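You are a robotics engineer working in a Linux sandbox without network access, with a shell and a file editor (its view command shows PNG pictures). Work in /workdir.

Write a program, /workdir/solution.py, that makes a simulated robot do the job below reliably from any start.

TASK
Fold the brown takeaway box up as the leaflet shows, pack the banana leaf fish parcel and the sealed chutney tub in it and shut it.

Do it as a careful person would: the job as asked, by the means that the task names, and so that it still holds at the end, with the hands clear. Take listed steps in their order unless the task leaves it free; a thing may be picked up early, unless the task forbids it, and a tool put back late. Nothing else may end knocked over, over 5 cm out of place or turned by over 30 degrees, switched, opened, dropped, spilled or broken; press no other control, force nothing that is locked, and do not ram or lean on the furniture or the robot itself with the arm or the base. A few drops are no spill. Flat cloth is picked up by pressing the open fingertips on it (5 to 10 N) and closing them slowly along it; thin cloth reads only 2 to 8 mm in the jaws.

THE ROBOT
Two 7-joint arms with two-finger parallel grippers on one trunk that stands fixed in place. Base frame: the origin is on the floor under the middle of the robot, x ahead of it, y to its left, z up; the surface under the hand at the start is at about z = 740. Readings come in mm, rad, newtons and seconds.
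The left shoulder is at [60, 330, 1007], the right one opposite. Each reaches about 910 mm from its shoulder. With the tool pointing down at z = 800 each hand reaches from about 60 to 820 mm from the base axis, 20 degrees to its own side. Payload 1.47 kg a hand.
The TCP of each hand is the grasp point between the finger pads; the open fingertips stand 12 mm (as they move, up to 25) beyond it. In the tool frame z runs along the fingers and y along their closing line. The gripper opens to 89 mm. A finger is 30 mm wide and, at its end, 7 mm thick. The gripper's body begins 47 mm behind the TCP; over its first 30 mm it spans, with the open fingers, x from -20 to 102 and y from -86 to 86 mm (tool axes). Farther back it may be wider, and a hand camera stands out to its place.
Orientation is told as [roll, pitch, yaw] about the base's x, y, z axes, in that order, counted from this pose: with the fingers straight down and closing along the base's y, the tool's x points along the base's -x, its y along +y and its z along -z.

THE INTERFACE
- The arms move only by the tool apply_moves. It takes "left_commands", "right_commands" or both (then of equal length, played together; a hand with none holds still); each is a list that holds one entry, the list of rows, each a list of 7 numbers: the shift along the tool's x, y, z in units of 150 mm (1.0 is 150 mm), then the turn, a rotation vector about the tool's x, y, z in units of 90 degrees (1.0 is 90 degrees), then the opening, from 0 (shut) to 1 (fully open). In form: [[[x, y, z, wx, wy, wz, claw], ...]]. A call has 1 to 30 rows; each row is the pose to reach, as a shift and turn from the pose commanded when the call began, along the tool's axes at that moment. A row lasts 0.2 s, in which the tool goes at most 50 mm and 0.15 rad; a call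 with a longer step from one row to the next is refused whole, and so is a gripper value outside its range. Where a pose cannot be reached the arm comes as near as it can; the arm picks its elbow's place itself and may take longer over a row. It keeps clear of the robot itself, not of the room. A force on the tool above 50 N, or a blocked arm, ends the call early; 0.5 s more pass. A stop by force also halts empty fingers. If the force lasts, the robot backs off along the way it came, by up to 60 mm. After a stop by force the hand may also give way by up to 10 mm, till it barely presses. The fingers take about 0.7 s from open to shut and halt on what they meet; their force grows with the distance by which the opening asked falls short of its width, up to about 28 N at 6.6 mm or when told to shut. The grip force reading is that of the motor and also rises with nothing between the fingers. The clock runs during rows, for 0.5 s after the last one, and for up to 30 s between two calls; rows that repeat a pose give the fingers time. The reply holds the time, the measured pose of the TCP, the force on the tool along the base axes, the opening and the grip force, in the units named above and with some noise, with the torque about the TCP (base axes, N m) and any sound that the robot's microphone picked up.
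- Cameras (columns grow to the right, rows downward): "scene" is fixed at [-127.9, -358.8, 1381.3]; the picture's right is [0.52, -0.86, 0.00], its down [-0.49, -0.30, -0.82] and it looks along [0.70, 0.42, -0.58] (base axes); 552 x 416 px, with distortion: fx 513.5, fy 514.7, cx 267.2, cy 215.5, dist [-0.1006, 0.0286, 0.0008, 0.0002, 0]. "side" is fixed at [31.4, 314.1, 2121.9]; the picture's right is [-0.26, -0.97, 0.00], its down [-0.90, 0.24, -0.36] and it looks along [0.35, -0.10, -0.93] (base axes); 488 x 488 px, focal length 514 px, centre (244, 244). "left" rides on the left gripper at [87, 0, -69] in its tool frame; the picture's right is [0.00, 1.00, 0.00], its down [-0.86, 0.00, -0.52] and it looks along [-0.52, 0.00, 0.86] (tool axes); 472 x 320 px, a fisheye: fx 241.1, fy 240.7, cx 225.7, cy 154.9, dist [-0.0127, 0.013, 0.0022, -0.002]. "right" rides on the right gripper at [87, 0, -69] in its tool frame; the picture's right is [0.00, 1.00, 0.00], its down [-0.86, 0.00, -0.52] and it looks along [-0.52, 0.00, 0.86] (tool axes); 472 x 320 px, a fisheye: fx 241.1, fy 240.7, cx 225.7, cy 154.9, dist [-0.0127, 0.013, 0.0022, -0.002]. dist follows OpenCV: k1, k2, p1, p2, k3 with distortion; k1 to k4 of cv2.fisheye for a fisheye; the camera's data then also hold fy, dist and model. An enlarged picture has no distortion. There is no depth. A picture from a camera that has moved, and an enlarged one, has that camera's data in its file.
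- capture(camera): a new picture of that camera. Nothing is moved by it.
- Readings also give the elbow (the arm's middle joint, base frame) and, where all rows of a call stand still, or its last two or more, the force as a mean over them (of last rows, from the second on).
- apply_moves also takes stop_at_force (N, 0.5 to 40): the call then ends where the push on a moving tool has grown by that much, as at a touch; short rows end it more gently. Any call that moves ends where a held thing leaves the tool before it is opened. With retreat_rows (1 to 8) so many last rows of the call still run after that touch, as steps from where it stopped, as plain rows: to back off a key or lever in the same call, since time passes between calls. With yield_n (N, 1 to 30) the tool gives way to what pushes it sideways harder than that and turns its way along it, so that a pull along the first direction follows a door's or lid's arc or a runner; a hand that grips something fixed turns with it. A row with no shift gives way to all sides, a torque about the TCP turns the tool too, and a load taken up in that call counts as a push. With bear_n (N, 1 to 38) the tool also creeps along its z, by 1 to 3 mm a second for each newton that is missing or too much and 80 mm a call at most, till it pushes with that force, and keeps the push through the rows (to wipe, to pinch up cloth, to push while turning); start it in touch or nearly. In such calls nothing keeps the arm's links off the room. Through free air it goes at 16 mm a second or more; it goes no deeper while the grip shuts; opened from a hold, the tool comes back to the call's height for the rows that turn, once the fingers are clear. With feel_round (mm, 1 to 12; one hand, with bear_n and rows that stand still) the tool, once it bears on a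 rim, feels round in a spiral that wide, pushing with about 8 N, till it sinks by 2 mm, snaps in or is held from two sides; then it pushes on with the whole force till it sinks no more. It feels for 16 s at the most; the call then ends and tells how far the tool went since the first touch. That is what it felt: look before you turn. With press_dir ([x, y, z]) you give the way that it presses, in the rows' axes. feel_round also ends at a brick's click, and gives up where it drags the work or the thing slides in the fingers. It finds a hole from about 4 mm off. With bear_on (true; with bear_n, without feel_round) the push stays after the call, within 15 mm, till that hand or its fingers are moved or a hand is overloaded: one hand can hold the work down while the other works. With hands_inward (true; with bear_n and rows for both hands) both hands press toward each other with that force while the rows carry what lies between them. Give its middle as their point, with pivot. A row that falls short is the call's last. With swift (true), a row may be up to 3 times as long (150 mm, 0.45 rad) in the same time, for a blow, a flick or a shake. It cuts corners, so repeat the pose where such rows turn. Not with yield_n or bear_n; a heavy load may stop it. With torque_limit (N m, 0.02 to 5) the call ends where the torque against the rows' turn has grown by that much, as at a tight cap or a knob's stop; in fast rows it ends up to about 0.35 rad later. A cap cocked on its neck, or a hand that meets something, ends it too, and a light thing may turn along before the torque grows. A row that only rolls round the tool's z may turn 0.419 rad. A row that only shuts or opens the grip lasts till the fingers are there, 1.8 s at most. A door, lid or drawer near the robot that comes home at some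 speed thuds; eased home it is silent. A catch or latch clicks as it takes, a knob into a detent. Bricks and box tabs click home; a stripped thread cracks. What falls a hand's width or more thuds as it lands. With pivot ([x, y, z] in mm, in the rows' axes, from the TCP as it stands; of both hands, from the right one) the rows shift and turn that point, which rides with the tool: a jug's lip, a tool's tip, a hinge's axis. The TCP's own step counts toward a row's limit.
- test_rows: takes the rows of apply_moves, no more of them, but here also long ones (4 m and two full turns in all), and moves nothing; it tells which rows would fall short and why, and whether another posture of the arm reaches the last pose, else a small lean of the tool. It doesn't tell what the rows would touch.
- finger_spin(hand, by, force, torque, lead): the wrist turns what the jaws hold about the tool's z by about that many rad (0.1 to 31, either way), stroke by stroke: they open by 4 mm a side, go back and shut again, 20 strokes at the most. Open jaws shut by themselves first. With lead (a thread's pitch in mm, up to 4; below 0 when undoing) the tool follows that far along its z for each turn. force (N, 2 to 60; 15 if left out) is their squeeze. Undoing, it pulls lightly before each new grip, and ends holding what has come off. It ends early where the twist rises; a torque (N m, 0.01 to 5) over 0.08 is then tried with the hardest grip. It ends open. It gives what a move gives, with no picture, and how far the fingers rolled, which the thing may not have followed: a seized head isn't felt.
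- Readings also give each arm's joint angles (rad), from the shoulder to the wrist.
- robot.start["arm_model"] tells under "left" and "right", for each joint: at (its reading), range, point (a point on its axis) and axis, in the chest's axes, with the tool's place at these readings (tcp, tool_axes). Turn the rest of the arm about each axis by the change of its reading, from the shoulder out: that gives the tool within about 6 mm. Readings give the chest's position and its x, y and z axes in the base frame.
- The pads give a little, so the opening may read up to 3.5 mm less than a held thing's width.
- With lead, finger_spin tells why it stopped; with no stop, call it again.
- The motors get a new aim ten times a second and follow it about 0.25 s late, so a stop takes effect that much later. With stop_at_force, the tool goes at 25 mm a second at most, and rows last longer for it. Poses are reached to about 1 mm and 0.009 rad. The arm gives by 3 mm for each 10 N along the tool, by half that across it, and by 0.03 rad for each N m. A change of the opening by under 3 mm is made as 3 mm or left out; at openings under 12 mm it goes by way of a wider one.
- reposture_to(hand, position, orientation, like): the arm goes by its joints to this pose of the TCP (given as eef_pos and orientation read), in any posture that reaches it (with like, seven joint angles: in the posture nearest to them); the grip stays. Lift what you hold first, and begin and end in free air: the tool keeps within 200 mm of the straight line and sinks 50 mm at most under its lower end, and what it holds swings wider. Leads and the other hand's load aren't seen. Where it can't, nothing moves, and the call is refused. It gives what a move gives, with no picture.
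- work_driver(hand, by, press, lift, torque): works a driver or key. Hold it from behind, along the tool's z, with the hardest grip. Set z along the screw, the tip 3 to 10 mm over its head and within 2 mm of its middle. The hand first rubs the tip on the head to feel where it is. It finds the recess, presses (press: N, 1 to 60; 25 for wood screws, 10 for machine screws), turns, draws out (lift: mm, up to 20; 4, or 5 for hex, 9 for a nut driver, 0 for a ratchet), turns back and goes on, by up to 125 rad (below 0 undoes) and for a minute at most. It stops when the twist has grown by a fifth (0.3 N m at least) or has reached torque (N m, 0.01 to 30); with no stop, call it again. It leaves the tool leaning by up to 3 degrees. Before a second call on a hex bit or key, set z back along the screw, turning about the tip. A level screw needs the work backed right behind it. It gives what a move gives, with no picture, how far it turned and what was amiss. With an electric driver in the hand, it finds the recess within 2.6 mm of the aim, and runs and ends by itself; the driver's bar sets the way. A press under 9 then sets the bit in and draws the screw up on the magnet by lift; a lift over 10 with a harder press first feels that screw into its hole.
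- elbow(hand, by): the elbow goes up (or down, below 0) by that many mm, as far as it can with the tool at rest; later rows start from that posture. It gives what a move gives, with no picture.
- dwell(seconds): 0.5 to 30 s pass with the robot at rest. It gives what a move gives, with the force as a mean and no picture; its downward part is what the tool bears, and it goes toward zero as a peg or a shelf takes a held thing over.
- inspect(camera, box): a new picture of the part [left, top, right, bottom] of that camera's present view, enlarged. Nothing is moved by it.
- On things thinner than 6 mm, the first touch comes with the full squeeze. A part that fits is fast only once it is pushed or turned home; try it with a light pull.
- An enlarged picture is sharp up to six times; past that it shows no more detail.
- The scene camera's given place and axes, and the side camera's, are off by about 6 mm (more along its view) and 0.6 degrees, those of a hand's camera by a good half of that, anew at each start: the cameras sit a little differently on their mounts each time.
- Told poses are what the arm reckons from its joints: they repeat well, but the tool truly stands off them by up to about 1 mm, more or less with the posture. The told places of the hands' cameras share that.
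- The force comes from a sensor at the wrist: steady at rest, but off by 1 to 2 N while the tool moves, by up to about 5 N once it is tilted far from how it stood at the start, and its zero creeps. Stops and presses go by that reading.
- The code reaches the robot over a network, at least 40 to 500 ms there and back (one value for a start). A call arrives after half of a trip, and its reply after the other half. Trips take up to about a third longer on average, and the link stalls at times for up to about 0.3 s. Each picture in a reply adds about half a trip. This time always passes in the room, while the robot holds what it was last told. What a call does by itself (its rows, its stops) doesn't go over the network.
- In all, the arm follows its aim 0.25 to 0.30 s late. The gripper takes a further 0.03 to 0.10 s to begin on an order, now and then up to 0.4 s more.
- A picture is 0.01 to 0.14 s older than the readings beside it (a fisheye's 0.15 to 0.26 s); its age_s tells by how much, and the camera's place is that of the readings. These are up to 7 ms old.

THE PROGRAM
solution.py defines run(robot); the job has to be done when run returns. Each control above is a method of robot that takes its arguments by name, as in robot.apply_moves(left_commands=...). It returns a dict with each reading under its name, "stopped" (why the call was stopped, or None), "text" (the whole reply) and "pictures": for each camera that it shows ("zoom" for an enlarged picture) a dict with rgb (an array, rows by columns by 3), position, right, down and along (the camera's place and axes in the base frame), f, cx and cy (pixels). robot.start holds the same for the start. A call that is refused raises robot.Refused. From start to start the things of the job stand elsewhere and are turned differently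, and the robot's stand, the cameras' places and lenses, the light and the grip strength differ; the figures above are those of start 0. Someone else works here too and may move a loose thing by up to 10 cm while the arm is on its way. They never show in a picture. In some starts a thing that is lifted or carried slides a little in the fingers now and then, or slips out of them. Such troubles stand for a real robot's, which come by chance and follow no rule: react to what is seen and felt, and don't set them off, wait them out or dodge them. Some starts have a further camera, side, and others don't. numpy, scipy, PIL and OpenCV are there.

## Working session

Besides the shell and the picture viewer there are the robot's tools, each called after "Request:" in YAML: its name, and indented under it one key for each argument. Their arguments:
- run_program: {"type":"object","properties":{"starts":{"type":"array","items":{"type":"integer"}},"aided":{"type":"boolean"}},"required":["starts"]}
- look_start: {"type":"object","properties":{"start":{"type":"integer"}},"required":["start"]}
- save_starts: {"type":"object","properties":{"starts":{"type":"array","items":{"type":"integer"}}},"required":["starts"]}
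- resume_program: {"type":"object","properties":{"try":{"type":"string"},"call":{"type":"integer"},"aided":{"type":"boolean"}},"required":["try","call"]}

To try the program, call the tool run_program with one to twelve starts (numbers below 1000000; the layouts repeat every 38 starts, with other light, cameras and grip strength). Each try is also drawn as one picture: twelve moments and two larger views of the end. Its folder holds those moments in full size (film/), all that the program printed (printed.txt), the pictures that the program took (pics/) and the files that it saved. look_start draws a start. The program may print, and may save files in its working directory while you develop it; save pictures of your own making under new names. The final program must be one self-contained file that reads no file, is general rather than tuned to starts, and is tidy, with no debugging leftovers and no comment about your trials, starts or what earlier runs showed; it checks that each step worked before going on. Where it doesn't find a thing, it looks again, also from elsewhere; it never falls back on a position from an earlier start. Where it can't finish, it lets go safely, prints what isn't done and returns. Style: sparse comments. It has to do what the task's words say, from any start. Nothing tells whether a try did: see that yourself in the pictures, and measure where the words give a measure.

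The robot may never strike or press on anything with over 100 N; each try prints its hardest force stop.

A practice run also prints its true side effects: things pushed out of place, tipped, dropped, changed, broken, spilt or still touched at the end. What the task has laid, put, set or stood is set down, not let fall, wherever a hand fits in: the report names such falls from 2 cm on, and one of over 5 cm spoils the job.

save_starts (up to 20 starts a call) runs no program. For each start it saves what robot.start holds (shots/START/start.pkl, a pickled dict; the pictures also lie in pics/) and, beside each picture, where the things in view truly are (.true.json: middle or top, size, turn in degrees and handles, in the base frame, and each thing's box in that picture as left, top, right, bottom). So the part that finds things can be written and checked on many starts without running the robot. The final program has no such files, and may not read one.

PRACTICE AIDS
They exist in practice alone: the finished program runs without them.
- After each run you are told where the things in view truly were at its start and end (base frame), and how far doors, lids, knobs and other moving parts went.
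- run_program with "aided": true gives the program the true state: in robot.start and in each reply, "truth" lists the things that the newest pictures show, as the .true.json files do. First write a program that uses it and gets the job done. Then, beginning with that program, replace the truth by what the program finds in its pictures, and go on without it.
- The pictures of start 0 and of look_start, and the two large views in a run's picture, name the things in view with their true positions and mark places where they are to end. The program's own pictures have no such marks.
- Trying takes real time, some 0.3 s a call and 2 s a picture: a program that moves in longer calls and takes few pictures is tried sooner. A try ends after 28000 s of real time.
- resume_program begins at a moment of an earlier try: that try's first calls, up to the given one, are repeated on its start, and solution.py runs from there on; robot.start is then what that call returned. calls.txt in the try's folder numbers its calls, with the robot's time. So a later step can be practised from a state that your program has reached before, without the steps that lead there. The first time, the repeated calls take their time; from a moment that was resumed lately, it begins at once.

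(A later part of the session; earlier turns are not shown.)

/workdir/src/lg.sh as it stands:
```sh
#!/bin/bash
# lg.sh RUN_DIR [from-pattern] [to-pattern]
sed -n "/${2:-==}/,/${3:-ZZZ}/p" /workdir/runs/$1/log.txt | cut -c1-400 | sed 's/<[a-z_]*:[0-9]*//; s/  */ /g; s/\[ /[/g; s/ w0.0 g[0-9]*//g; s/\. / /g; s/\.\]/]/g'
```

```bash
cd /workdir; src/lg.sh 055_start15 '== front' | cut -c1-220
```

```text
== front wall t=292
 carry [550 70 -90] ('left', -99, 0, 0) edge 298 outline 18 hand 25
 303 arrange:807 L[-99.5 0 73.8] F[0.2 0.3 -0.2] w39.5 g0 R[500.3 -176.4 299.5] F[-0.3 -0.2 0.3] el -9(-0.5,-2.8) 38(-0.1,1.3)
 304 pinch:786 L[-99.6 0.3 19 ] F[0.1 0.1 -0.4] w39.5 g0 
 306 pinch:787 L[-99.4 0.2 18.6] F[0.4 0.3 -0.4] w2.7 g22 
 312 arrange:809 L[-89.9 90.3 18.5] F[-0 0.3 -0.2] w2.7 g22 
 314 unpinch:791 L[-99.6 -0.2 78.4] F[0.1 0.4 -0.4] w33.8 g0 
 325 look:745 el -79(-0.9,1.9) 38(-0.1,1.3)
 !! ['left hand out of reach, approached as far as the arm can: row 1'] [0.836, 0.878, -0.578, 0.86, 0.192, 1.607, 1.983] [-0.211, -0.848, -0.108, 2.436, -0.082, 1.548, 1.288]
 326 elbow left el -59(-0.6,2.0) 38(-0.1,1.3) [0.5 0.5 -1.8]
 fit #10 [548.1 69.9 -90.3] sup 52 moved [-1.9 -0.1 -0.3] err [0.1 -1.1 -0.3] LBE=86 LFE=86 LS=88 RBE=86 RFE=87 RS=87 
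 337 front_wall:975 L[-35.6 49.7 78.2] F[0.1 0.3 -0.1] R[15.6 -216.1 78.7] F[-0.2 -0 0.7] el -43(-0.5,1.7) -15(-0.3,-2.2)
 !! ['left hand out of reach, approached as far as the arm can: row 1'] [0.572, 0.764, -0.319, 1.302, 0.302, 1.372, 1.775] [1.25, 0.19, -0.297, 2.204, 0.077, 0.759, -2.238]
 338 elbow left el -26(-0.3,1.8) -15(-0.3,-2.2) [-0.1 0.5 -1.6]
 340 hold:771 L[-35.5 50.1 3.8] F[-0.9 -1.1 3.9] 
 343 hold:776 L[-35.5 50 2.9] F[0 -0.8 27.3] 
 345 touch_down:763 L[-35.5 50 2.9] F[0 -0.8 27.1] R[15.3 -217.2 -0 ] F[1 -1.6 6.7] 
 347 roll_front:905 L[-35.5 50.1 2.9] F[0.2 -0.1 26.7] R[14.4 -206.4 0.2] F[1.2 -11.5 8.7] 
 350 roll_front:921 L[-35.4 50.8 2.9] F[0.6 0.5 26.5] R[15.6 -193.4 47.5] F[-0.8 -5.5 1 ] 
 355 wait L[-35.4 51 2.9] F[0.7 0.8 26.3] R[15.8 -193.1 47.6] F[-0.6 -5.3 0.9]
 357 roll_front:924 L[-35.4 51 2.9] F[0.4 0.8 26.5] R[15.8 -216.6 1.7] F[-0.3 -0.3 0.6] 
 362 roll_front:926 L[-35.5 51.2 2.9] F[0.6 1.2 26.2] R[14.3 -136.6 74.2] F[-0.9 -3.8 2.2] 
 365 roll_front:931 L[-35.5 51.2 2.9] F[0.5 1.1 26.6] R[15 -73.7 84.6] F[0.8 -1.1 2.1] 
 367 roll_front:931 L[-35.5 51.2 2.9] F[0.5 0.9 27.2] R[14.8 -59.1 65.2] F[0.4 -1 3.6] 
 369 roll_front:931 L[-35.6 51.2 2.9] F[0.4 1.4 26.3] R[12.9 -43.6 46.8] F[-0.5 -1.6 7 ] 
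 370 roll_front:931 L[-35.6 51.2 2.9] F[0.6 1.5 26.2] R[13.9 -38.8 29.3] F[-0.9 1.3 6.6] 
 372 roll_front:931 L[-35.6 51.2 2.9] F[0.4 1.1 26.5] R[15.2 -47.6 17.1] F[-0.9 3.8 4.7] 
 379 wait L[-35.6 51.1 2.9] F[0.2 0.8 26.7] R[15 -48.3 16.6] F[-0.7 2.9 4.3]
 381 roll_front:935 L[-35.6 51.1 2.9] F[0.4 0.8 26.7] R[15.2 -95.3 123.4] F[-0.3 -0.1 0.5] 
 383 clamp_front:951 L[-35.6 51.1 2.9] F[0.2 1 26.7] R[40.6 -201 128.3] F[-0.5 -0.3 0.5] 
 392 clamp_front:952 L[-35.6 51.1 2.9] F[0.3 0.8 26.5] R[19.8 -94 112.8] F[0 0 0.5] w86.3 g0 el -30(-0.3,1.7) -99(-1.0,2.6)
 394 clamp_front:953 L[-35.6 51.1 2.9] F[0.4 1 26.4] R[20.5 -93 43.3] F[-0.2 -0.2 0.2] w86.3 g0 
 397 clamp_front:954 L[-35.7 51.2 2.9] F[0.3 1.2 26.4] R[20 -68.5 49.5] F[-0.6 -1.7 -0.3] w48.3 g1 
 400 squeeze:947 L[-35.7 51.2 2.9] F[0.4 1.3 26.4] R[19.6 -66.5 30.6] F[-0.1 0.2 1.8] w47.9 g0 
 !! ['stopped in row 5 (right hand): the held thing left the tool; the commanded pose is now the measured one']
 402 squeeze:947 L[-35.8 51 3.7] F[-0.7 -1 3.3] R[19.7 -69.9 14.4] F[-0.3 0.5 2.5] w35.7 g1 
 403 squeeze:948 L[-35.8 51 3.8] F[-0.8 -0.7 2.9] R[19.7 -69.8 14.6] F[0.2 1.1 1.9] w35.7 g1 
 !! ['stopped in row 3 (right hand): the held thing left the tool; the commanded pose is now the measured one']
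 405 squeeze:947 L[-35.6 51.2 4 ] F[0 0 0.9] R[19 -75 10.2] F[-0 0.4 1.7] w27.7 g1 
 406 squeeze:948 L[-35.6 51.2 4 ] F[0.1 0 0.5] R[18.8 -74.5 10.3] F[-0.7 -1.6 4.5] w28.1 g2 
 408 squeeze:947 L[-35.7 51.3 4.1] F[-0 0.5 0.4] R[18.9 -72.9 10 ] F[-0.2 -1.6 3.4] w22.4 g22 
 410 squeeze:947 L[-35.7 51.4 4.1] F[0.1 0.5 0.3] R[19.8 -77.2 10.3] F[-0.6 -2.3 4.3] w14.1 g22 
 412 squeeze:947 L[-33.6 50.8 6 ] F[0.8 -2.6 4.9] R[21 -78.7 10.1] F[-1.9 4.3 1.5] w11.8 g17 
 415 squeeze:947 L[-33.5 50.6 7 ] F[0.8 -3.4 6.4] R[21.7 -79.4 10.3] F[-0.9 5.4 0.4] w14.1 g22 
 416 squeeze:947 L[-33.7 50.7 6.8] F[0.7 -3.2 5.8] R[21.7 -79.4 10.3] F[-0.6 3.5 1.3] w14.1 g22 
 419 squeeze:947 L[-36 51.6 4.2] F[-0.5 0.2 0.7] R[19.7 -81.1 10.2] F[1.2 -0.4 0.9] w12.2 g18 
 421 squeeze:947 L[-35.9 51.6 4.1] F[0.1 0.6 0.4] R[20 -81.4 9.8] F[0.3 -1.6 5.4] w9.1 g20 
 423 squeeze:947 L[-35.9 51.6 4.1] F[0.2 -0.2 1.1] R[20.4 -82.3 9.8] F[-0.9 1.2 1.6] w9.1 g22 
 425 clamp_front:962 L[-35.8 51.5 4 ] F[0.2 0.3 0.5] R[20.4 -82.2 89.9] F[0.1 -0.3 0.7] w87.8 g0 
 427 seat_front:969 L[-35.8 51.5 4 ] F[0.1 0 0.6] R[20.6 -79.4 58.5] F[-0.1 -0.1 0.4] 
 !! ['heard: click, click']
 431 seat_front:970 L[-35.7 51.3 4.1] F[0.1 0.3 0 ] R[20.1 -77.8 52.9] F[6.1 -5.2 19.5] 
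 432 seat_front:971 L[-35.7 51.5 4.1] F[0.2 0.2 0.3] R[20.3 -80.3 70.1] F[-0.4 -0.2 0.4] 
 433 unhold:783 L[-35.7 51.4 12.2] F[-0.1 0.1 -0.2] 
 438 look:745 el -47(-0.4,2.0) 232(-0.6,1.9)
 !! ['left hand out of reach, approached as far as the arm can: row 1'] [0.761, 0.81, -0.372, 0.92, 0.033, 1.567, 2.046] [0.714, -1.126, -0.569, 2.384, -0.517, 1.785, 1.899]
 439 elbow left el -47(-0.4,2.0) 232(-0.6,1.9) [-0.6 0.1 -0.3]
 fit #11 [558.4 68.2 -90.6] sup 38 moved [10.3 -1.8 -0.3] err [8.4 -0.8 -0 ] FW=89 IW=94 LBE=85 LFE=89 LS=89 RBE=86 RFE=89 RS=89 WT=84 
== flap t=439
 carry [350 80 -86] ('left', 0, -83, -90) edge 298 outline 21 hand 72
 443 arrange:807 L[-0.6 -82.9 74.5] F[-0 0.2 -0.2] w39.5 g0 R[492.2 -273 299.3] F[-0.1 -0.3 0.8] el -23(-0.3,2.0) 232(-0.6,1.9)
 445 pinch:786 L[0 -82.6 19.5] F[-0 0.2 -0.4] w39.5 g0 
 447 pinch:787 L[-0.5 -82.8 19.2] F[-0 0.3 -0.4] w9.5 g25 
 452 arrange:809 L[-3.4 -291.6 18.4] F[-0.8 -0 0.4] w9.5 g25 
 455 unpinch:791 L[-0.3 -83 79.5] F[0 0.2 -0.5] w34.6 g0 
 458 look:745 el -18(-0.3,2.4) 232(-0.6,1.9)
 fit #12 [351.3 79.1 -86.1] sup 47 moved [1.3 -0.9 -0.1] err [1.3 -0.9 -0.1] FW=89 IW=94 LBE=85 LFE=89 LS=89 RBE=86 RFE=89 RS=89 WT=84 
 464 fold_panel:860 L[-15.4 362.8 69.5] F[-0.2 0.1 -0.4] R[25.5 175 70.1] F[-0.5 -0.2 0.7] el -21(-0.2,0.3) -68(-0.6,2.0)
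 !! ['right hand out of reach, approached as far as the arm can: row 1'] [0.435, 0.93, -0.218, 1.051, 0.188, 1.182, 0.298] [1.068, 0.67, -0.469, 1.56, 0.344, 0.993, 1.997]
 465 elbow right el -20(-0.2,0.3) -56(-0.5,2.0) [0.2 -0.6 0.5]
 468 hold:771 R[25.3 175.1 2.9] F[0.3 -0.7 2.5] 
 470 hold:776 R[25.4 175.1 2.4] F[0 -5.6 35 ] 
 473 touch_down:763 L[-14.7 362.7 0.3] F[0.8 0 2.2] R[25.4 175.2 2.4] F[-0.2 -5.6 34.9] 
 476 bend:846 L[-15.7 355.3 0.9] F[-0.2 19.3 4.9] R[25.4 175.1 2.4] F[0 -5.8 35.3] 
 481 bend:851 L[-17.4 310.7 43.2] F[-4.1 3.2 11.4] R[25 173.9 2.4] F[0.4 -7.2 35.8] 
 486 wait L[-17.3 310.6 43.2] F[-4.1 2.8 11.5] R[25 174 2.4] F[0.5 -7.2 35.6]
 487 bend:854 L[-17.7 349.2 19.4] F[-1.5 4.6 3.5] R[25 174 2.4] F[0.6 -7.5 35.8] 
 490 bend:855 L[-15.1 346.8 75.2] F[0.1 0.7 -0.2] R[25 174 2.4] F[0.6 -7.7 36.3] 
 491 unhold:783 R[25.3 174.1 10.8] F[0 0 0.6] 
 497 look:745 el -19(-0.3,2.4) 221(-0.5,1.9)
 fit #13 [356.5 77.8 -85.5] sup 37 moved [5.2 -1.3 0.6] err [8.5 -0.2 -0.1] FW=89 IW=94 LBE=85 LFE=89 LS=89 RBE=86 RFE=89 RS=88 WT=84 
== left wing t=497
 503 fold_panel:860 L[-158.8 231.8 69.5] F[0 0.4 -0.2] R[55.8 232 70.1] F[-0.1 0.1 0.6] el -51(-0.5,1.6) -65(-0.6,1.9)
 !! ['left hand out of reach, approached as far as the arm can: row 1'] [0.354, 0.344, -0.22, 2.012, 0.105, 0.792, 1.721] [0.988, 0.826, -0.565, 1.339, 0.463, 1.103, 1.854]
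 504 elbow left el -19(-0.2,1.7) -65(-0.6,1.9) [-0.3 0.3 -0.3]
 !! ['right hand out of reach, approached as far as the arm can: row 1'] [0.356, 0.346, -0.222, 2.012, 0.106, 0.792, 1.719] [0.93, 0.801, -0.473, 1.344, 0.384, 1.084, 1.892]
 505 elbow right el -19(-0.2,1.7) -54(-0.5,1.9) [0.2 -0.6 0.5]
 508 hold:771 R[55 232.5 3 ] F[-0.4 0.1 2.7] 
 510 hold:776 R[54.8 232.5 2.4] F[6.2 -1.4 36.5] 
 513 touch_down:763 L[-158.1 231.6 0.3] F[-0.5 -0.4 2.7] R[54.8 232.5 2.4] F[6.1 -1.2 36.5] 
 516 bend:846 L[-151.7 230.8 0.3] F[-19.8 -2.5 5.1] R[54.8 232.5 2.4] F[6.2 -1.2 36.5] 
 524 bend:851 L[-78.4 230.1 16.1] F[-2.9 -0.4 2.1] R[54.9 232.6 2.4] F[6.2 -1.2 36.7] 
 532 wait L[-78.2 230.2 16 ] F[-2.8 0 1.7] R[54.8 232.6 2.4] F[5.9 -1.1 36.4]
 534 bend:854 L[-117.7 232.2 37.1] F[0.2 0.4 -0.4] R[54.8 232.6 2.4] F[6.1 -1.1 36.7] 
 536 bend:855 L[-118 232.1 96.6] F[0 0.4 -0.5] R[54.8 232.6 2.4] F[5.9 -1.2 36.6] 
 538 unhold:783 R[55.2 231.6 10.6] F[-0.2 -0.1 0.6] 
 543 look:745 el -7(0.0,2.5) 207(-0.5,1.8)
 fit #14 [355.8 78.1 -85.6] sup 38 moved [-0.7 0.3 -0.1] err [7.8 0.1 -0.2] FW=89 IW=94 LBE=85 LLW=94 LS=89 RBE=86 RFE=89 RS=88 WT=84 
== right wing t=543
 549 fold_panel:860 L[-54.3 232 70 ] F[0 0.5 -0.5] R[158.3 232.2 70.4] F[-0.4 -0.2 0.7] el -12(-0.1,1.9) -68(-0.6,1.7)
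 !! ['right hand out of reach, approached as far as the arm can: row 1'] [0.44, 0.433, -0.122, 1.871, 0.068, 0.841, 1.929] [0.815, 0.628, -0.44, 1.62, 0.311, 0.963, 1.763]
 550 elbow right el -12(-0.1,1.9) -52(-0.4,1.8) [0.3 -0.3 0.5]
 552 hold:771 L[-54.4 232.4 3 ] F[-1 -1.4 3.8] 
 555 hold:776 L[-54.6 232.5 2.3] F[-5.8 0.1 34.4] 
 557 touch_down:763 L[-54.5 232.5 2.3] F[-5.8 0.3 34.1] R[157.9 232.3 0.1] F[-0.2 0.2 2.9] 
 560 bend:846 L[-54.5 232.5 2.3] F[-6.2 0.4 34.1] R[151 230.6 0.4] F[18.6 -1.7 5.7] 
 568 bend:851 L[-54.7 232.4 2.2] F[-5.9 0.3 34.1] R[77.1 230.4 15.8] F[2.2 -0.2 3.2] 
 577 wait L[-54.6 232.4 2.2] F[-6 0.3 34.1] R[77.1 230.4 15.7] F[2.4 0.2 2.7]
 579 bend:854 L[-54.6 232.5 2.2] F[-5.8 0.3 34.2] R[116.6 232.2 37.1] F[0 0 0.5] 
 581 bend:855 L[-54.5 232.5 2.3] F[-5.7 0.7 33.7] R[117.8 232 96.9] F[-0.1 0.1 0 ] 
 582 unhold:783 L[-53.7 231.7 10.1] F[-0.3 0.2 -0.7] 
 588 look:745 el -7(0.0,2.5) 187(-0.5,1.7)
 fit #15 [355.5 77.7 -85.6] sup 36 moved [-0.3 -0.4 -0 ] err [8.5 0.7 -0.2] FW=89 IW=94 LBE=85 LLW=94 LS=89 RBE=86 RFE=89 RLW=94 RS=88 WT=84 
== back wall t=588
 599 back_wall:1002 L[-94.2 235.1 73.8] F[-0.3 0.1 -0.4] w36.1 g0 R[55.8 -82.8 75.3] F[-0.2 0 0.5] w39.9 g0 el 27(0.1,-2.9) 1(0.3,2.5)
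 601 pinch:786 R[55.8 -82.7 19.8] F[-0.1 0.1 0.5] w39.9 g0 
 603 pinch:787 R[55.8 -82.7 19.1] F[0 0.1 0.5] w9.5 g25 
 604 back_wall:1004 L[-94.3 194.9 16.9] F[-0.3 0.2 -0.1] w36.1 g0 
 606 back_wall:1005 L[-94.4 194.8 16.3] F[-0.6 0.6 -0.5] w2.7 g22 
 612 back_wall:1007 L[-95.7 76.6 111.7] F[-2.5 4.1 -0.9] w3.0 g21 
 621 wait L[-95.9 76.6 111.4] F[-2.4 4.3 -0.8] w3.0 g22 R[56.8 -85.1 19 ] F[2.3 -4.2 1.7] w9.5 g24
 625 back_wall:1010 L[-94.2 157.6 84.9] F[-1.1 1.7 0.1] w3.0 g22 
 628 back_wall:1011 L[-93.4 119.8 219.6] F[-0.2 0.3 -0.7] w36.1 g0 
 630 unpinch:791 R[55.7 -82.6 79.9] F[0.1 -0.2 0.4] w34.6 g0 
 641 look:745 el 12(0.5,2.5) 184(-0.5,1.7)
 fit #16 [364 78.5 -85.7] sup 33 moved [8.5 0.9 -0.1] err [8 0.5 -0.3] BW=39 IW=94 L=-2 LBE=86 LF=41 LLW=89 LS=89 RBE=86 RFE=89 RLW=94 RS=89 WT=84 
== parcel t=641
 carry [400 60 -82] ('left', 0, -83, -90) edge 298 outline 127 hand 73
 645 arrange:807 L[0.5 -82.9 74.1] F[-0.2 0.3 -0.5] w39.9 g0 R[492.1 -120.5 298.9] F[0.1 -0 0.4] el -42(0.6,2.3) 184(-0.5,1.7)
 !! ['left hand out of reach, approached as far as the arm can: row 1'] [0.283, -0.253, 0.602, 2.677, 0.223, 0.684, 2.342] [0.464, -1.011, -0.482, 2.407, -0.403, 1.677, 1.717]
 646 elbow left el -42(0.6,2.3) 184(-0.5,1.7) [0.3 -0.7 -0.8]
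 647 pinch:786 L[0.2 -82.5 19.2] F[-0.1 0.5 -0.5] w39.9 g0 
 649 pinch:787 L[0.1 -82.5 18.4] F[-0.2 0.5 -0.5] w9.5 g24 
 655 arrange:809 L[27.2 -48 18.4] F[0 0 -0.5] w9.5 g25 
 658 unpinch:791 L[0.6 -83.3 79.3] F[0.1 0.2 -0.8] w34.6 g0 
 661 look:745 el 27(0.5,2.6) 184(-0.5,1.7)
 fit #17 [408.6 60.4 -82.1] sup 34 moved [8.6 0.4 -0.1] err [8.6 1.4 -0.2] BW=37 IW=94 L=-1 LBE=85 LF=41 LLW=89 LS=89 RBE=86 RFE=89 RLW=94 RS=89 WT=84 
 672 pick:1079 L[-353.4 -81.3 299.1] F[-0.2 0.3 -0.5] R[256 -57.2 299 ] F[-0.1 0.1 0.5] w88.9 g0 el 35(-0.1,1.4) 265(-0.8,-1.8)
 682 pick:1079 L[-353.3 -81.2 299.1] F[-0.1 0.3 -0.5] R[440.4 11.6 298.7] F[-0.1 0 0.3] w88.9 g0 el 35(-0.1,1.4) 127(-1.1,1.8)
 686 pick:1079 L[-353.4 -81.3 299.1] F[-0.2 0.3 -0.5] R[305.5 154.4 268.9] F[0.1 0.3 0.4] w88.9 g0 el 35(-0.1,1.4) 134(-1.7,0.6)
 find parcel #20 3 [516.5 -235 12 ] err (array([1.5, -5 ]), 1) [515.0, -230.0, 758.0]
 691 pick:1084 R[307.4 66.4 81.9] F[0.1 -0 0.5] w80.9 g0 el 35(-0.1,1.4) 110(-2.0,2.0)
 find parcel #21 1 [519.6 -228.5 11.6] err (array([4.6, 1.5]), 1) [515.0, -230.0, 758.0]
 693 pick:1089 R[301.6 70.9 51.8] F[-0.1 0.3 0.5] w80.6 g0 el 35(-0.1,1.4) 121(-2.1,2.0)
 697 pick:1090 R[301.5 70.3 15.7] F[0.1 0.1 0.7] w80.6 g0 
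 699 pick:1091 R[301.9 70.7 8.8] F[0.5 1.2 2 ] w48.6 g9 
 702 pick:1093 R[301.7 70.8 76.3] F[0.1 0.1 -0.8] w48.6 g8 
 709 pack:1118 R[-35.9 5.5 77.3] F[0.3 0.2 -0.6] w48.6 g9 
 712 set_down:1102 R[-35.2 5.1 30 ] F[0.2 0.2 -0.8] w48.6 g9 
 717 set_down:1102 R[-35.5 5.2 7.8] F[0.1 0.4 0.6] w48.6 g9 
 720 set_down:1105 R[-35.2 5 90.9] F[0.1 0.2 0.4] w66.5 g0 
 725 look:745 el 31(0.6,2.6) 280(-0.6,2.2)
 fit #22 [408.5 60.4 -82.1] sup 38 moved [-0.1 0 0 ] err [8.5 1.4 -0.2] BW=37 IW=94 L=-1 LBE=85 LF=41 LLW=89 LS=89 RBE=86 RFE=89 RLW=94 RS=89 WT=84 
 find parcel #22 1 [410.1 95.5 98.1] err (array([0.1, -0.5]), 0) [410.0, 96.0, 757.0]
== tub t=725
 736 pick:1079 L[-354 -80.9 300 ] F[0.2 0.4 -0.4] R[255 -56.8 298.8] F[0 0.1 0.5] w88.9 g0 el 25(-0.1,1.3) 227(-0.6,-1.6)
 745 pick:1079 L[-353.9 -80.9 300 ] F[0.1 0.4 -0.7] R[439.5 12.4 298.3] F[0 0 0.3] w88.9 g0 el 25(-0.1,1.3) 238(-1.0,2.3)
 750 pick:1079 L[-354 -80.9 300 ] F[-0.2 0.2 -0.5] R[304.2 154.4 268.2] F[0.1 -0 0.2] w88.9 g0 el 25(-0.1,1.3) 183(-1.2,0.9)
 find tub #25 3 [535 -324 0] err (array([1., 0]), -11) [534.0, -324.0, 760.0]
 755 pick:1084 R[397.4 73 80.4] F[0.1 0.1 0.2] w79.4 g0 el 25(-0.1,1.3) 258(-1.5,2.3)
 find tub #26 1 None err None [534.0, -324.0, 760.0]
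 HELPED
 757 pick:1089 R[397.8 72.7 51.1] F[0.1 -0 0.4] w79.4 g0 el 25(-0.1,1.3) 259(-1.5,2.3)
 760 pick:1090 R[397.9 72.9 22.2] F[0.2 0.2 0.2] w79.4 g0 
 764 pick:1091 R[397.8 73.2 15.6] F[0.1 0.1 2.8] w50.5 g19 
 766 pick:1093 R[397.9 72.3 83 ] F[0.2 0.1 -0.3] w50.5 g19 
 772 pack:1118 R[44.1 4.5 83.8] F[0 0 -0.2] w50.5 g19 
 775 set_down:1102 R[44.9 5 29.1] F[0.1 -0 -0.2] w50.5 g19 
 779 set_down:1102 R[45.1 4.9 14.8] F[0 0.2 0.4] w50.5 g19 
 782 set_down:1105 R[44.3 4.5 97.9] F[0.2 0.1 0.4] w66.5 g0 
 787 look:745 el 37(0.6,2.6) 273(-0.5,2.5)
 fit #27 [408.5 60.9 -82 ] sup 34 moved [0 0.5 0.1] err [8.5 1.9 -0 ] BW=37 IW=94 L=-1 LBE=85 LF=41 LLW=89 LS=89 RBE=86 RFE=89 RLW=94 RS=89 WT=84 
 find tub #27 1 [420.5 14.9 0 ] err (array([0.5, -1.1]), -12) [420.0, 16.0, 759.0]
== lid t=787
 792 lid:1029 L[-0.2 305.1 200.3] F[-0 0.5 -0.4] R[-0.4 -110.1 90.3] F[0.2 -0 0.2] el 20(0.7,0.6) -4(-1.2,2.8)
 794 lid:1030 R[-6.1 -95.1 42.4] F[5.9 -10.5 35 ] 
 800 lid:1031 L[-0.4 14.1 160 ] F[-0.3 1.8 -0.3] 
 802 lid:1033 R[-0.2 -135 58 ] F[0.2 -0 0.2] 
 806 lid:1034 L[-0.3 57.2 71.2] F[-0.8 0.3 2.6] 
 809 lid:1036 R[-1.7 -85.1 57.4] F[2.6 -13.1 4 ] 
 811 lid:1038 L[0 63 74.5] F[-3.6 8.7 13.8] 
 812 lid:1038 L[0.1 63.2 74.2] F[-5.3 8.4 21.8] 
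 FAILED the lid is caught
 815 back_off:1135 L[0.2 53.3 131.7] F[0.1 0.5 -0.6] 
 818 back_off:1135 R[-0 -80.8 127.6] F[0 0.2 0.3] 
 822 look:745 el 60(0.9,2.7) 282(-0.6,2.4)
 !! ['left hand out of reach, approached as far as the arm can: row 1'] [0.108, 0.424, 0.719, 1.588, -0.428, 1.464, 2.616] [1.339, -1.518, -0.583, 2.314, -0.74, 2.187, 2.389]
 824 elbow left el 45(0.7,2.6) 282(-0.6,2.4) [0.3 0.3 0.4]
 fit #28 [422.7 66.3 -82.5] sup 38 moved [14.2 5.5 -0.5] err [7.7 1.3 -0 ] BW=35 IW=94 L=49 LBE=86 LF=71 LLW=89 LS=89 RBE=86 RFE=89 RLW=93 RS=89 WT=85 
 carry [400 60 -82] ('left', 0, -83, -90) edge 298 outline 107 hand 73
 828 arrange:807 L[-0.3 -83.4 75.3] F[-0.1 0.1 -0.2] w39.9 g0 R[463 -204.8 300.1] F[0.1 -0.1 0.3] el -15(0.9,2.4) 282(-0.6,2.4)
 829 pinch:786 L[0.3 -82.7 19.7] F[0 0.3 -0.4] w39.9 g0 
 831 pinch:787 L[0.1 -82.7 18.9] F[-0.1 0.1 -0.5] w9.5 g25 
 837 arrange:809 L[4.4 -106.1 19.2] F[0 0.1 -0.6] w9.5 g25 
 840 unpinch:791 L[-0.4 -82.9 79.7] F[-0.1 0.3 -0.4] w34.6 g0 
 843 look:745 el 47(0.8,2.6) 282(-0.6,2.4)
 !! ['left hand out of reach, approached as far as the arm can: row 1'] [0.253, 0.36, 0.536, 1.625, -0.344, 1.429, 2.576] [1.337, -1.517, -0.583, 2.314, -0.738, 2.185, 2.388]
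 844 elbow left el 28(0.5,2.6) 282(-0.6,2.4) [0.1 0.2 -0.1]
 fit #29 [408.9 60.7 -82.3] sup 35 moved [8.9 0.7 -0.3] err [7.9 0.7 -0.4] BW=37 IW=94 L=39 LBE=86 LF=67 LLW=89 LS=89 RBE=86 RFE=89 RLW=93 RS=89 WT=85 
 850 lid:1029 L[-0.3 304.8 199.8] F[-0.1 0.1 -0.6] R[-0.4 -110.2 89.7] F[0.3 -0 0.5] el 14(0.6,0.6) -6(-1.1,2.8)
 852 lid:1030 R[-5.3 -96.2 42.4] F[8.3 -12.3 35.5] 
 858 lid:1031 L[0.3 13.6 159.8] F[0.4 0.5 0 ] 
 860 lid:1033 R[-0.3 -134.5 57.4] F[0.1 -0 0.3] 
 863 lid:1034 L[0.1 56.4 70.7] F[0.5 -0.1 2.2] 
 867 lid:1036 R[-0.8 -83.4 56.8] F[2.1 -7.9 1.6] 
 869 lid:1038 L[-0.7 61.3 74.2] F[-3.5 5.5 13.1] 
 870 lid:1038 L[-0.1 61.4 73.9] F[-4.8 5.2 20.4] 
 FAILED the lid is caught
 873 back_off:1135 L[-0.3 53.8 131.8] F[0.1 0.3 -0.6] 
 875 back_off:1135 R[0.1 -80.9 127.7] F[0.3 -0.1 0.3] 
 880 look:745 el 47(0.7,2.6) 283(-0.6,2.4)
 !! ['left hand out of reach, approached as far as the arm can: row 1'] [0.192, 0.396, 0.609, 1.593, -0.384, 1.445, 2.588] [1.311, -1.499, -0.588, 2.318, -0.735, 2.166, 2.365]
 881 elbow left el 34(0.6,2.6) 283(-0.6,2.4) [-0.1 0.2 0.3]
 fit #30 [423 66.1 -82.6] sup 38 moved [14.1 5.3 -0.3] err [8 1.1 -0.1] BW=38 IW=93 L=50 LBE=86 LF=59 LLW=89 LS=89 RBE=86 RFE=89 RLW=93 RS=89 WT=85 
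 carry [400 60 -82] ('left', 0, -83, -90) edge 298 outline 107 hand 73
 885 arrange:807 L[0.2 -83.1 74.7] F[-0.1 0.3 -0.2] w39.9 g0 R[463.1 -204.2 300.3] F[0.2 -0.1 0.1] el -11(0.7,2.4) 283(-0.6,2.4)
 887 pinch:786 L[0.8 -82.9 19.9] F[0.2 0.4 -0.2] w39.9 g0 
 889 pinch:787 L[-0 -82.8 19 ] F[-0 0.6 -0.4] w9.5 g25 
 895 arrange:809 L[4.4 -106.6 19 ] F[-0.8 0.3 -0.2] w9.5 g25 
 897 unpinch:791 L[0.1 -82.9 80 ] F[-0.2 0.5 -0.6] w34.6 g0 
 900 look:745 el 33(0.6,2.6) 283(-0.6,2.4)
 fit #31 [408.9 61.9 -82.1] sup 38 moved [8.9 1.9 -0.1] err [7.9 0.9 -0.1] BW=33 IW=93 L=45 LBE=86 LF=78 LLW=89 LS=89 RBE=86 RFE=89 RLW=93 RS=89 WT=85 
 906 lid:1029 L[-0.5 305.2 199.7] F[0.2 0.5 -0.3] R[-0.2 -110.4 90.3] F[0.1 -0.1 0.1] el 22(0.7,0.6) -6(-1.1,2.8)
 !! ['stopped in row 4 (right hand): the force on the tool passed its limit at 50 N (the readings are from after the stop); the commanded pose is now the measured one']
 908 lid:1030 R[-0.5 -101.7 41.9] F[0.5 -0.2 0 ] 
 FAILED the right hand was stopped: stopped in row 4 (right hand): the force on the tool passed its limit at 50 N (the readings are from after the stop); the commanded pose is now the measured one
```

```bash
cd /workdir; src/lg.sh 055_start9 '== front' | cut -c1-220; echo ------; src/lg.sh 054_start0 '== front' | cut -c1-220 | head -60
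```

```text
== front wall t=290
 carry [550 80 -90] ('left', -99, 0, 180) edge 298 outline 34 hand 141
 296 arrange:807 L[-98 -1 74.5] F[-0.1 -0 0.1] w39.9 g0 R[571.1 -226.8 299.6] F[0.3 0.3 -0.3] el -7(-0.2,0.1) 100(-0.3,1.5)
 297 pinch:786 L[-98.2 -1.2 19.8] F[-0.1 -0 -0.2] w39.9 g0 
 299 pinch:787 L[-98.1 -1.3 19.3] F[0 0 -0.1] w2.7 g20 
 305 arrange:809 L[-27.1 38.9 19.3] F[-0.3 -0 -0.2] w2.7 g20 
 308 unpinch:791 L[-97.2 -1.3 80.1] F[-0.1 -0.1 -0.3] w33.9 g0 
 313 look:745 el -47(-0.4,2.0) 99(-0.3,1.5)
 !! ['left hand out of reach, approached as far as the arm can: row 1'] [0.749, 0.801, -0.363, 0.932, 0.024, 1.569, 2.037] [0.073, -0.885, -0.276, 2.426, -0.213, 1.583, 1.464]
 314 elbow left el -47(-0.4,2.0) 99(-0.3,1.5) [-0.1 0.1 0 ]
 fit #10 [549 78.4 -90.4] sup 53 moved [-1 -1.6 -0.4] err [1 0.4 0.2] LBE=85 LFE=85 LS=89 RBE=85 RFE=85 RS=86 
 326 front_wall:975 L[-34.7 49.9 79.6] F[-0.8 -0.7 -0.7] R[14.5 -215.3 81 ] F[0.4 0.3 -0.3] el -23(-0.3,1.8) -42(-0.7,-2.3)
 !! ['right hand out of reach, approached as far as the arm can: row 1'] [0.536, 0.745, -0.281, 1.325, 0.274, 1.356, 1.773] [1.606, 0.253, -0.656, 2.166, 0.216, 0.784, -2.323]
 327 elbow right el -23(-0.3,1.8) -42(-0.7,-2.3) [0.5 0.3 0.9]
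 329 hold:771 L[-34.5 50 3 ] F[-0.8 -1.2 1.7] 
 332 hold:776 L[-34.6 50.2 2 ] F[-0.2 -0.8 26.2] 
 334 touch_down:763 L[-34.6 50.2 2 ] F[-0.3 -0.8 26.3] R[14.9 -214.9 -0 ] F[0.6 0.5 1.7] 
 336 roll_front:905 L[-34.7 50.4 2 ] F[-0.1 0.3 25.5] R[14.8 -206.9 0.2] F[3.5 -14.3 6.5] 
 340 roll_front:921 L[-34.9 51.1 2 ] F[-0 0.3 25.8] R[15.2 -192.6 50 ] F[0.7 -3.3 -0.8] 
 345 wait L[-34.9 51.1 2 ] F[-0 0.6 25.6] R[15.3 -192.5 50.1] F[0.7 -3.2 -0.7]
 347 roll_front:924 L[-34.9 51.1 2 ] F[0.1 0.5 25.8] R[14.9 -215.2 4.2] F[0.3 0.1 -0.4] 
 352 roll_front:926 L[-35 51.4 1.9] F[-0 1 25.5] R[13.9 -135.8 75.9] F[0.6 -3.2 1.5] 
 355 roll_front:931 L[-35 51.4 1.9] F[-0 0.8 25.8] R[14.6 -74.2 86 ] F[0.3 -3.2 0.3] 
 357 roll_front:931 L[-35 51.4 1.9] F[-0 0.7 25.8] R[14.6 -58.5 67.4] F[0.5 -2.3 2.4] 
 358 roll_front:931 L[-35 51.4 1.9] F[-0 1 25.4] R[13.7 -42.3 48.8] F[0 -1.3 5.1] 
 360 roll_front:931 L[-35 51.4 1.9] F[-0.1 0.7 25.7] R[14.1 -36.9 31.8] F[-0.3 1.4 5.5] 
 362 roll_front:931 L[-35 51.4 1.9] F[-0.1 0.7 25.6] R[14.9 -46 19.6] F[-0 3.4 3.3] 
 369 wait L[-35 51.2 1.9] F[-0 0.4 25.8] R[15.1 -46.8 19.3] F[-0.1 2.7 2.9]
 372 roll_front:935 L[-35 51.2 1.9] F[-0.1 0.3 25.7] R[14.8 -94.4 125.4] F[0.2 0.2 -0.7] 
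 373 clamp_front:951 L[-35 51.2 1.9] F[-0.3 0.3 25.9] R[39.3 -199.7 130.7] F[0.1 0.3 -0.6] 
 383 clamp_front:952 L[-35 51.2 1.9] F[-0.2 0.2 26 ] R[19.7 -92.4 115.3] F[0.3 1 -0.8] w85.5 g0 el -25(-0.3,1.7) -223(-1.4,1.9)
 384 clamp_front:953 L[-35 51.1 1.9] F[-0 0.3 25.5] R[19.5 -92.1 45.1] F[0.3 0.9 -1 ] w85.5 g0 
 387 clamp_front:954 L[-35.3 52.2 2 ] F[-0.1 2 25.2] R[19.6 -67.2 52.1] F[0.7 -0.9 -1.3] w48.9 g1 
 390 squeeze:947 L[-35.3 52.1 2 ] F[-0.1 1.8 25.1] R[19.7 -65.8 33.1] F[0.4 0.3 1.3] w45.9 g0 
 !! ['stopped in row 5 (right hand): the held thing left the tool; the commanded pose is now the measured one']
 392 squeeze:947 L[-35.6 51.8 3 ] F[-0.9 -1.5 2.5] R[19.6 -69.8 16.9] F[-0.2 0.6 0.4] w35.1 g2 
 393 squeeze:948 L[-35.6 51.8 3 ] F[-1 -1.4 2.4] R[19.3 -69.5 15.8] F[0.7 -0.7 3 ] w35.7 g2 
 394 squeeze:947 L[-35.7 52.6 2.7] F[-0.7 -1.1 2.1] R[19.2 -73.3 11.5] F[0 -0.1 3.9] w26.7 g3 
 397 squeeze:947 L[-35.7 52.7 2.8] F[-0.6 -0.3 1.9] R[19.2 -73.4 11 ] F[1.1 -2.7 5.4] w23.1 g20 
 399 squeeze:947 L[-35.6 52.6 2.7] F[-0.7 -0.7 2.1] R[19.1 -75.4 11.4] F[-0.7 -0.5 3.4] w19.2 g17 
 402 squeeze:947 L[-35.6 52.8 2.7] F[-0.7 -0.4 2.2] R[19.4 -77.5 11.3] F[-0.5 -0.7 3.6] w14.1 g18 
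 404 squeeze:947 L[-33.6 51.2 3.6] F[0.6 -3.5 4.8] R[20.5 -79.6 11.5] F[-2.6 5 0.6] w14.4 g18 
 406 squeeze:947 L[-33.5 51.1 3.4] F[0.9 -3.2 4.4] R[20.5 -79.7 11.5] F[-1.6 3.7 1.6] w14.4 g19 
 408 squeeze:947 L[-33.8 51.5 2.7] F[0.8 -2 2.9] R[20.7 -80 11.3] F[0.3 -0.4 3.8] w14.1 g17 
 410 squeeze:947 L[-33.9 51.6 2.7] F[0.8 -1.8 2.8] R[20.4 -80.1 10.9] F[0.7 -1 4.2] w13.5 g16 
 412 squeeze:947 L[-33.9 51.6 2.8] F[0.7 -1.7 2.8] R[20.4 -80.2 10.9] F[1.7 -0.6 4.3] w13.2 g16 
 415 clamp_front:962 L[-34.1 51.8 2.7] F[0.4 -1.9 3.2] R[20.5 -82.1 89.8] F[0.2 0.6 -0.5] w87.6 g0 
 FAILED the inner wall is not down
 417 back_off:1135 L[-34.2 51.9 2.7] F[0.6 -1.6 2.9] R[20.1 -82.3 159.7] F[0.3 0.3 -0.5] w87.6 g0 
 419 unhold:783 L[-33.7 51.9 8.8] F[-0.7 -0.7 -0.6] 
 422 back_off:1135 L[-34.1 52.8 79.2] F[-0.5 -0.6 -0.3] 
 426 look:745 el -45(-0.3,2.0) -109(-2.8,0.9)
 !! ['left hand out of reach, approached as far as the arm can: row 1'] [0.738, 0.799, -0.344, 0.934, 0.012, 1.562, 2.042] [2.251, 0.892, -2.841, 2.424, 0.236, 1.588, 0.876]
 427 elbow left el -45(-0.3,2.0) -108(-2.8,0.9) [0.9 0.5 -1.5]
 fit #11 [551.8 78 -90.8] sup 34 moved [2.8 -0.3 -0.4] err [0.8 1 -0.2] FW=52 IW=61 LBE=85 LFE=86 LS=89 RBE=85 RFE=85 RS=86 WT=54 
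 439 front_wall:975 L[-34.5 50.6 78.9] F[-0.6 -0.7 -0.6] R[15.9 -215.9 80.4] F[0.3 0.8 -0.2] el -21(-0.3,1.8) -107(-1.1,-2.6)
 !! ['right hand out of reach, approached as far as the arm can: row 1'] [0.52, 0.761, -0.264, 1.295, 0.264, 1.367, 1.772] [1.756, 0.3, -0.822, 2.157, 0.309, 0.799, -2.391]
 440 elbow right el -21(-0.3,1.8) -59(-0.8,-2.4) [0.1 -0.8 -0.2]
 443 hold:771 L[-35.2 50.6 3 ] F[-0.7 -1.4 1.9] 
 446 hold:776 L[-34.9 50.6 2 ] F[0.1 -0.5 26.5] 
 448 touch_down:763 L[-34.9 50.6 2 ] F[0.3 -0.4 26.3] R[15.4 -215.9 -0.3] F[1.5 -0.3 3.7] 
 450 roll_front:905 L[-34.9 50.6 2 ] F[0.3 -0.5 26.4] R[16.3 -198.6 -0.1] F[0.6 -0.8 2.1] 
 FAILED the edge is not where it should be
 453 back_off:1135 L[-34.9 50.6 2 ] F[0.2 -0.5 26.4] R[16.3 -199.1 69.4] F[0.3 0.3 -0.6] 
 454 unhold:783 L[-34.8 50.2 9.1] F[-0.6 -0.8 -0.5] 
 457 back_off:1135 L[-35.4 50.7 79 ] F[-0.6 -1 -0.7] 
 467 look:745 el -43(-0.3,2.0) 123(-0.3,1.5)
 !! ['left hand out of reach, approached as far as the arm can: row 1'] [0.721, 0.806, -0.318, 0.915, -0.002, 1.567, 2.04] [0.178, -0.911, -0.339, 2.423, -0.267, 1.599, 1.525]
 468 elbow left el -43(-0.3,2.0) 123(-0.3,1.5) [0.6 -0.2 -0.8]
 fit #12 [551.7 77.6 -90.6] sup 32 moved [-0.1 -0.5 0.1] err [0.7 0.6 -0.1] FW=52 IW=61 LBE=85 LS=89 RBE=85 RFE=85 RS=86 WT=54 
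 479 front_wall:975 L[-35.1 49.8 78.2] F[-0.4 -0.6 -0.4] R[16 -216.2 80.3] F[0.2 0 -0.5] el -21(-0.3,1.8) -65(-0.9,-2.4)
 !! ['right hand out of reach, approached as far as the arm can: row 1'] [0.529, 0.761, -0.274, 1.3, 0.267, 1.365, 1.772] [1.534, 0.248, -0.59, 2.161, 0.194, 0.787, -2.311]
 481 elbow right el -21(-0.3,1.8) -38(-0.6,-2.3) [0 -1.3 0.1]
 483 hold:771 L[-34.8 50.8 3 ] F[0 -0.3 1.2] 
 486 hold:776 L[-34.8 50.8 1.9] F[0.6 0.2 26.4] 
 488 touch_down:763 L[-34.9 50.8 1.9] F[0.6 0.3 26.3] R[16.2 -216.2 -0 ] F[1.3 -0.4 3.6] 
 490 roll_front:905 L[-34.9 50.8 1.9] F[0.5 0.2 26.6] R[16.1 -199.2 -0 ] F[0.2 0.2 -0.4] 
 FAILED the edge is not where it should be
------
== front wall t=355
 360 straighten:697 L[-319.9 -150.2 299.4] F[0.4 0.1 0.1] R[499.5 -146.6 298.3] F[-0.2 0.1 -0.1] J3 0.04 0.13
 367 look:729 J3 0.73 0.13
 fit #10 [428.9 79.6 -90.1] sup 35 moved [-0.3 -0.3 0.1] err [0.9 -0.4 -0.1] LBE=85 LFE=88 LS=87 RBE=85 RFE=86 RS=86 
 carry [550 80 -90] ('left', -99, 0, 0) edge 298 outline 33 hand 21
 378 arrange:780 L[-98.9 0.5 75.2] F[0.3 0.3 0.3] w40.0 g0 R[499.1 -147.3 299.7] F[0.1 0.3 0.5] J3 0.51 0.13
 380 pinch:759 L[-98.7 0.9 20.3] F[0.3 0.1 0.3] w40.0 g0 
 382 pinch:760 L[-98.6 0.7 19.7] F[0.4 0.2 0.1] w2.8 g25 
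 388 arrange:782 L[-99.3 122.2 20.3] F[0.3 -0.1 -0.1] w2.8 g25 
 390 unpinch:764 L[-98.9 1.2 80.5] F[0.3 0.2 0 ] w33.9 g0 
 400 straighten:697 L[-320.2 -269.6 299.3] F[0.4 0.1 0.1] R[499.2 -269.3 299.7] F[0 0.5 -0.3] J3 0.44 0.13
 407 look:729 J3 0.43 0.13
 fit #11 [550.5 79 -89.9] sup 53 moved [0.5 -1 0.1] err [1.5 -0 0.1] LBE=85 LFE=88 LS=87 RBE=85 RFE=86 RS=86 
 418 front_wall:941 L[-33.4 48.7 79 ] F[0.5 0.4 0.3] R[14.4 -215.1 80.3] F[0.1 0.7 -0.5] J3 0.44 0.21
 420 hold:744 L[-33.8 49.1 3.7] F[-0.3 -0.9 3.9] 
 423 hold:749 L[-34 48.9 2.7] F[-0.3 -1.2 26.6] 
 425 touch_down:736 L[-34 49 2.7] F[-0.2 -1 26.7] R[13.7 -215.3 0.1] F[0.9 0.1 2.5] 
 427 roll_front:871 L[-34.1 49.4 2.7] F[0.1 0.2 25.8] R[13.5 -207.1 -0.1] F[3.2 -14.4 6.6] 
 431 roll_front:887 L[-34.1 50.7 3 ] F[1.3 2.7 24.6] R[14.5 -192.5 49.3] F[1.1 -4.6 0.8] 
 436 wait L[-34.2 50.7 3 ] F[1.1 2.7 24.6] R[14.4 -192.4 49.4] F[1.1 -4.6 1 ]
 438 roll_front:890 L[-34.2 50.8 3 ] F[1 2.4 25.2] R[13.7 -215 3.9] F[0.1 0.7 -0.2] 
 443 roll_front:892 L[-34.2 50.8 3 ] F[1.1 2.8 24.8] R[13.2 -135.5 76.8] F[-0 -3.3 1.9] 
 446 roll_front:897 L[-34.2 50.8 3 ] F[0.9 2.7 25.1] R[14.6 -73.8 86.8] F[-0 -1.8 -0.1] 
 448 roll_front:897 L[-34.3 50.8 3 ] F[0.9 2.6 25.2] R[14 -58 67.2] F[0.3 -2.2 2.7] 
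 449 roll_front:897 L[-34.3 50.8 3 ] F[1 2.9 24.6] R[12.6 -42.2 49.2] F[-0.8 -1.1 5.8] 
 451 roll_front:897 L[-34.3 50.8 3 ] F[1 2.8 24.7] R[12.7 -36.6 32.6] F[-0.8 1.4 6.1] 
 453 roll_front:897 L[-34.3 50.8 3 ] F[1 2.7 24.8] R[13.5 -45.9 20.4] F[-0.2 3.4 4.1] 
 460 wait L[-34.3 50.6 3 ] F[0.8 2.1 25.1] R[13.5 -46.7 19.8] F[-0.1 2.9 3.4]
 462 roll_front:901 L[-34.3 50.6 3 ] F[0.9 2.3 24.8] R[14.9 -95 125.8] F[0.4 0.4 -0.9] 
 463 clamp_front:917 L[-34.4 50.6 3 ] F[0.5 1.8 25.4] R[39.1 -199.2 130.4] F[-0.2 0.5 -0.6] 
 473 clamp_front:918 L[-34.3 50.5 3 ] F[0.7 1.8 25.3] R[19 -92.7 116.2] F[0 0.2 -0.6] w86.0 g0 J3 0.39 -0.35
 474 clamp_front:919 L[-34.3 50.5 3 ] F[0.8 1.9 25.3] R[19.8 -92.7 45.7] F[-0.1 0.6 -0.7] w86.0 g0 
 478 clamp_front:920 L[-35.8 52.7 2.7] F[0.4 5.8 23.5] R[19.2 -67 52.4] F[-1 -1.3 -0.7] w48.7 g1 
 480 squeeze:913 L[-35.8 52.7 2.7] F[0.4 5.5 23.7] R[18.9 -65.7 33.6] F[0.1 0.5 2.3] w45.6 g0 
 482 squeeze:913 L[-35.7 52.6 2.6] F[0.1 5 24 ] R[19.2 -69.2 16.4] F[0.3 1.5 2.3] w35.3 g1 
 483 squeeze:913 L[-35.7 52.4 2.6] F[0.1 5.1 23.5] R[18.7 -72.9 10.8] F[0.4 1 2.9] w26.3 g2 
 485 squeeze:913 L[-35.8 52.2 2.6] F[0.1 5 23.7] R[18.4 -74.6 11.1] F[1.6 -2 5.7] w19.9 g21 
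 488 squeeze:913 L[-35.8 52.1 2.6] F[0 4.6 24.1] R[18.7 -80 11.4] F[-0.7 -0.1 3.6] w9.5 g26 
 490 squeeze:913 L[-34.5 50.2 2.7] F[0.3 1.1 25.7] R[18.9 -81.2 11.1] F[-3.1 7.6 1.3] w11.5 g28 
 492 squeeze:913 L[-34.4 50 2.7] F[0.1 0.3 26.1] R[18.9 -79.9 11 ] F[-2.1 8.2 -1 ] w14.3 g28 
 494 squeeze:913 L[-34.4 49.9 2.7] F[0.4 0.9 25.6] R[18.7 -80.3 11.1] F[-2.1 5.3 0.9] w14.3 g28 
 496 squeeze:913 L[-34.3 49.9 2.7] F[0.4 0.6 25.6] R[18.8 -81.9 10.5] F[-2.1 1.7 -0.8] w11.5 g28 
 !! ['heard: click, click']
 499 squeeze:913 L[-34.3 49.9 2.7] F[0.4 0.9 25.5] R[18.9 -82.7 10.3] F[-0.8 -2.2 0 ] w9.5 g26 
 501 squeeze:913 L[-34.3 49.9 2.7] F[0.4 0.9 25.4] R[18.9 -82.7 10.3] F[0.9 -2.7 2 ] w9.5 g26 
 504 clamp_front:928 L[-34.3 49.9 2.7] F[0.5 0.8 25.6] R[19.5 -82.3 90.6] F[0.1 0.9 -0.5] w88.5 g0 
 505 seat_front:935 L[-34.3 49.9 2.7] F[0.4 0.7 25.7] R[18.4 -79.2 58.4] F[-0.2 0.3 0.2] 
 509 seat_front:936 L[-34.4 49.9 2.7] F[0.5 1.4 25 ] R[18.9 -77.4 52.7] F[6.4 -3.6 17.2] 
 510 seat_front:937 L[-34.4 49.9 2.7] F[0.2 0.8 25.7] R[19 -79.5 69.8] F[0 0.6 -0.2] 
 512 unhold:756 L[-34.1 48.3 9.6] F[0.2 0.4 -0.2] 
== flap t=512
 !! ['left hand out of reach, approached as far as the arm can: row 7 (row 7: the arm is stretched; short by 9.0 mm and 0.0 rad)'] [0.243, 0.883, 0.363, 0.466, -0.169, 2.054, 2.019] [0.862, 0.316, -0.131, 1.36, 0.04, 1.4
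 515 straighten:697 L[-33.9 48.1 290.6] F[0.6 0.4 0.3] R[19.4 -79.5 300.8] F[0.3 0.3 -0.6] J3 0.36 -0.13
 FAILED an arm could not follow its path
```

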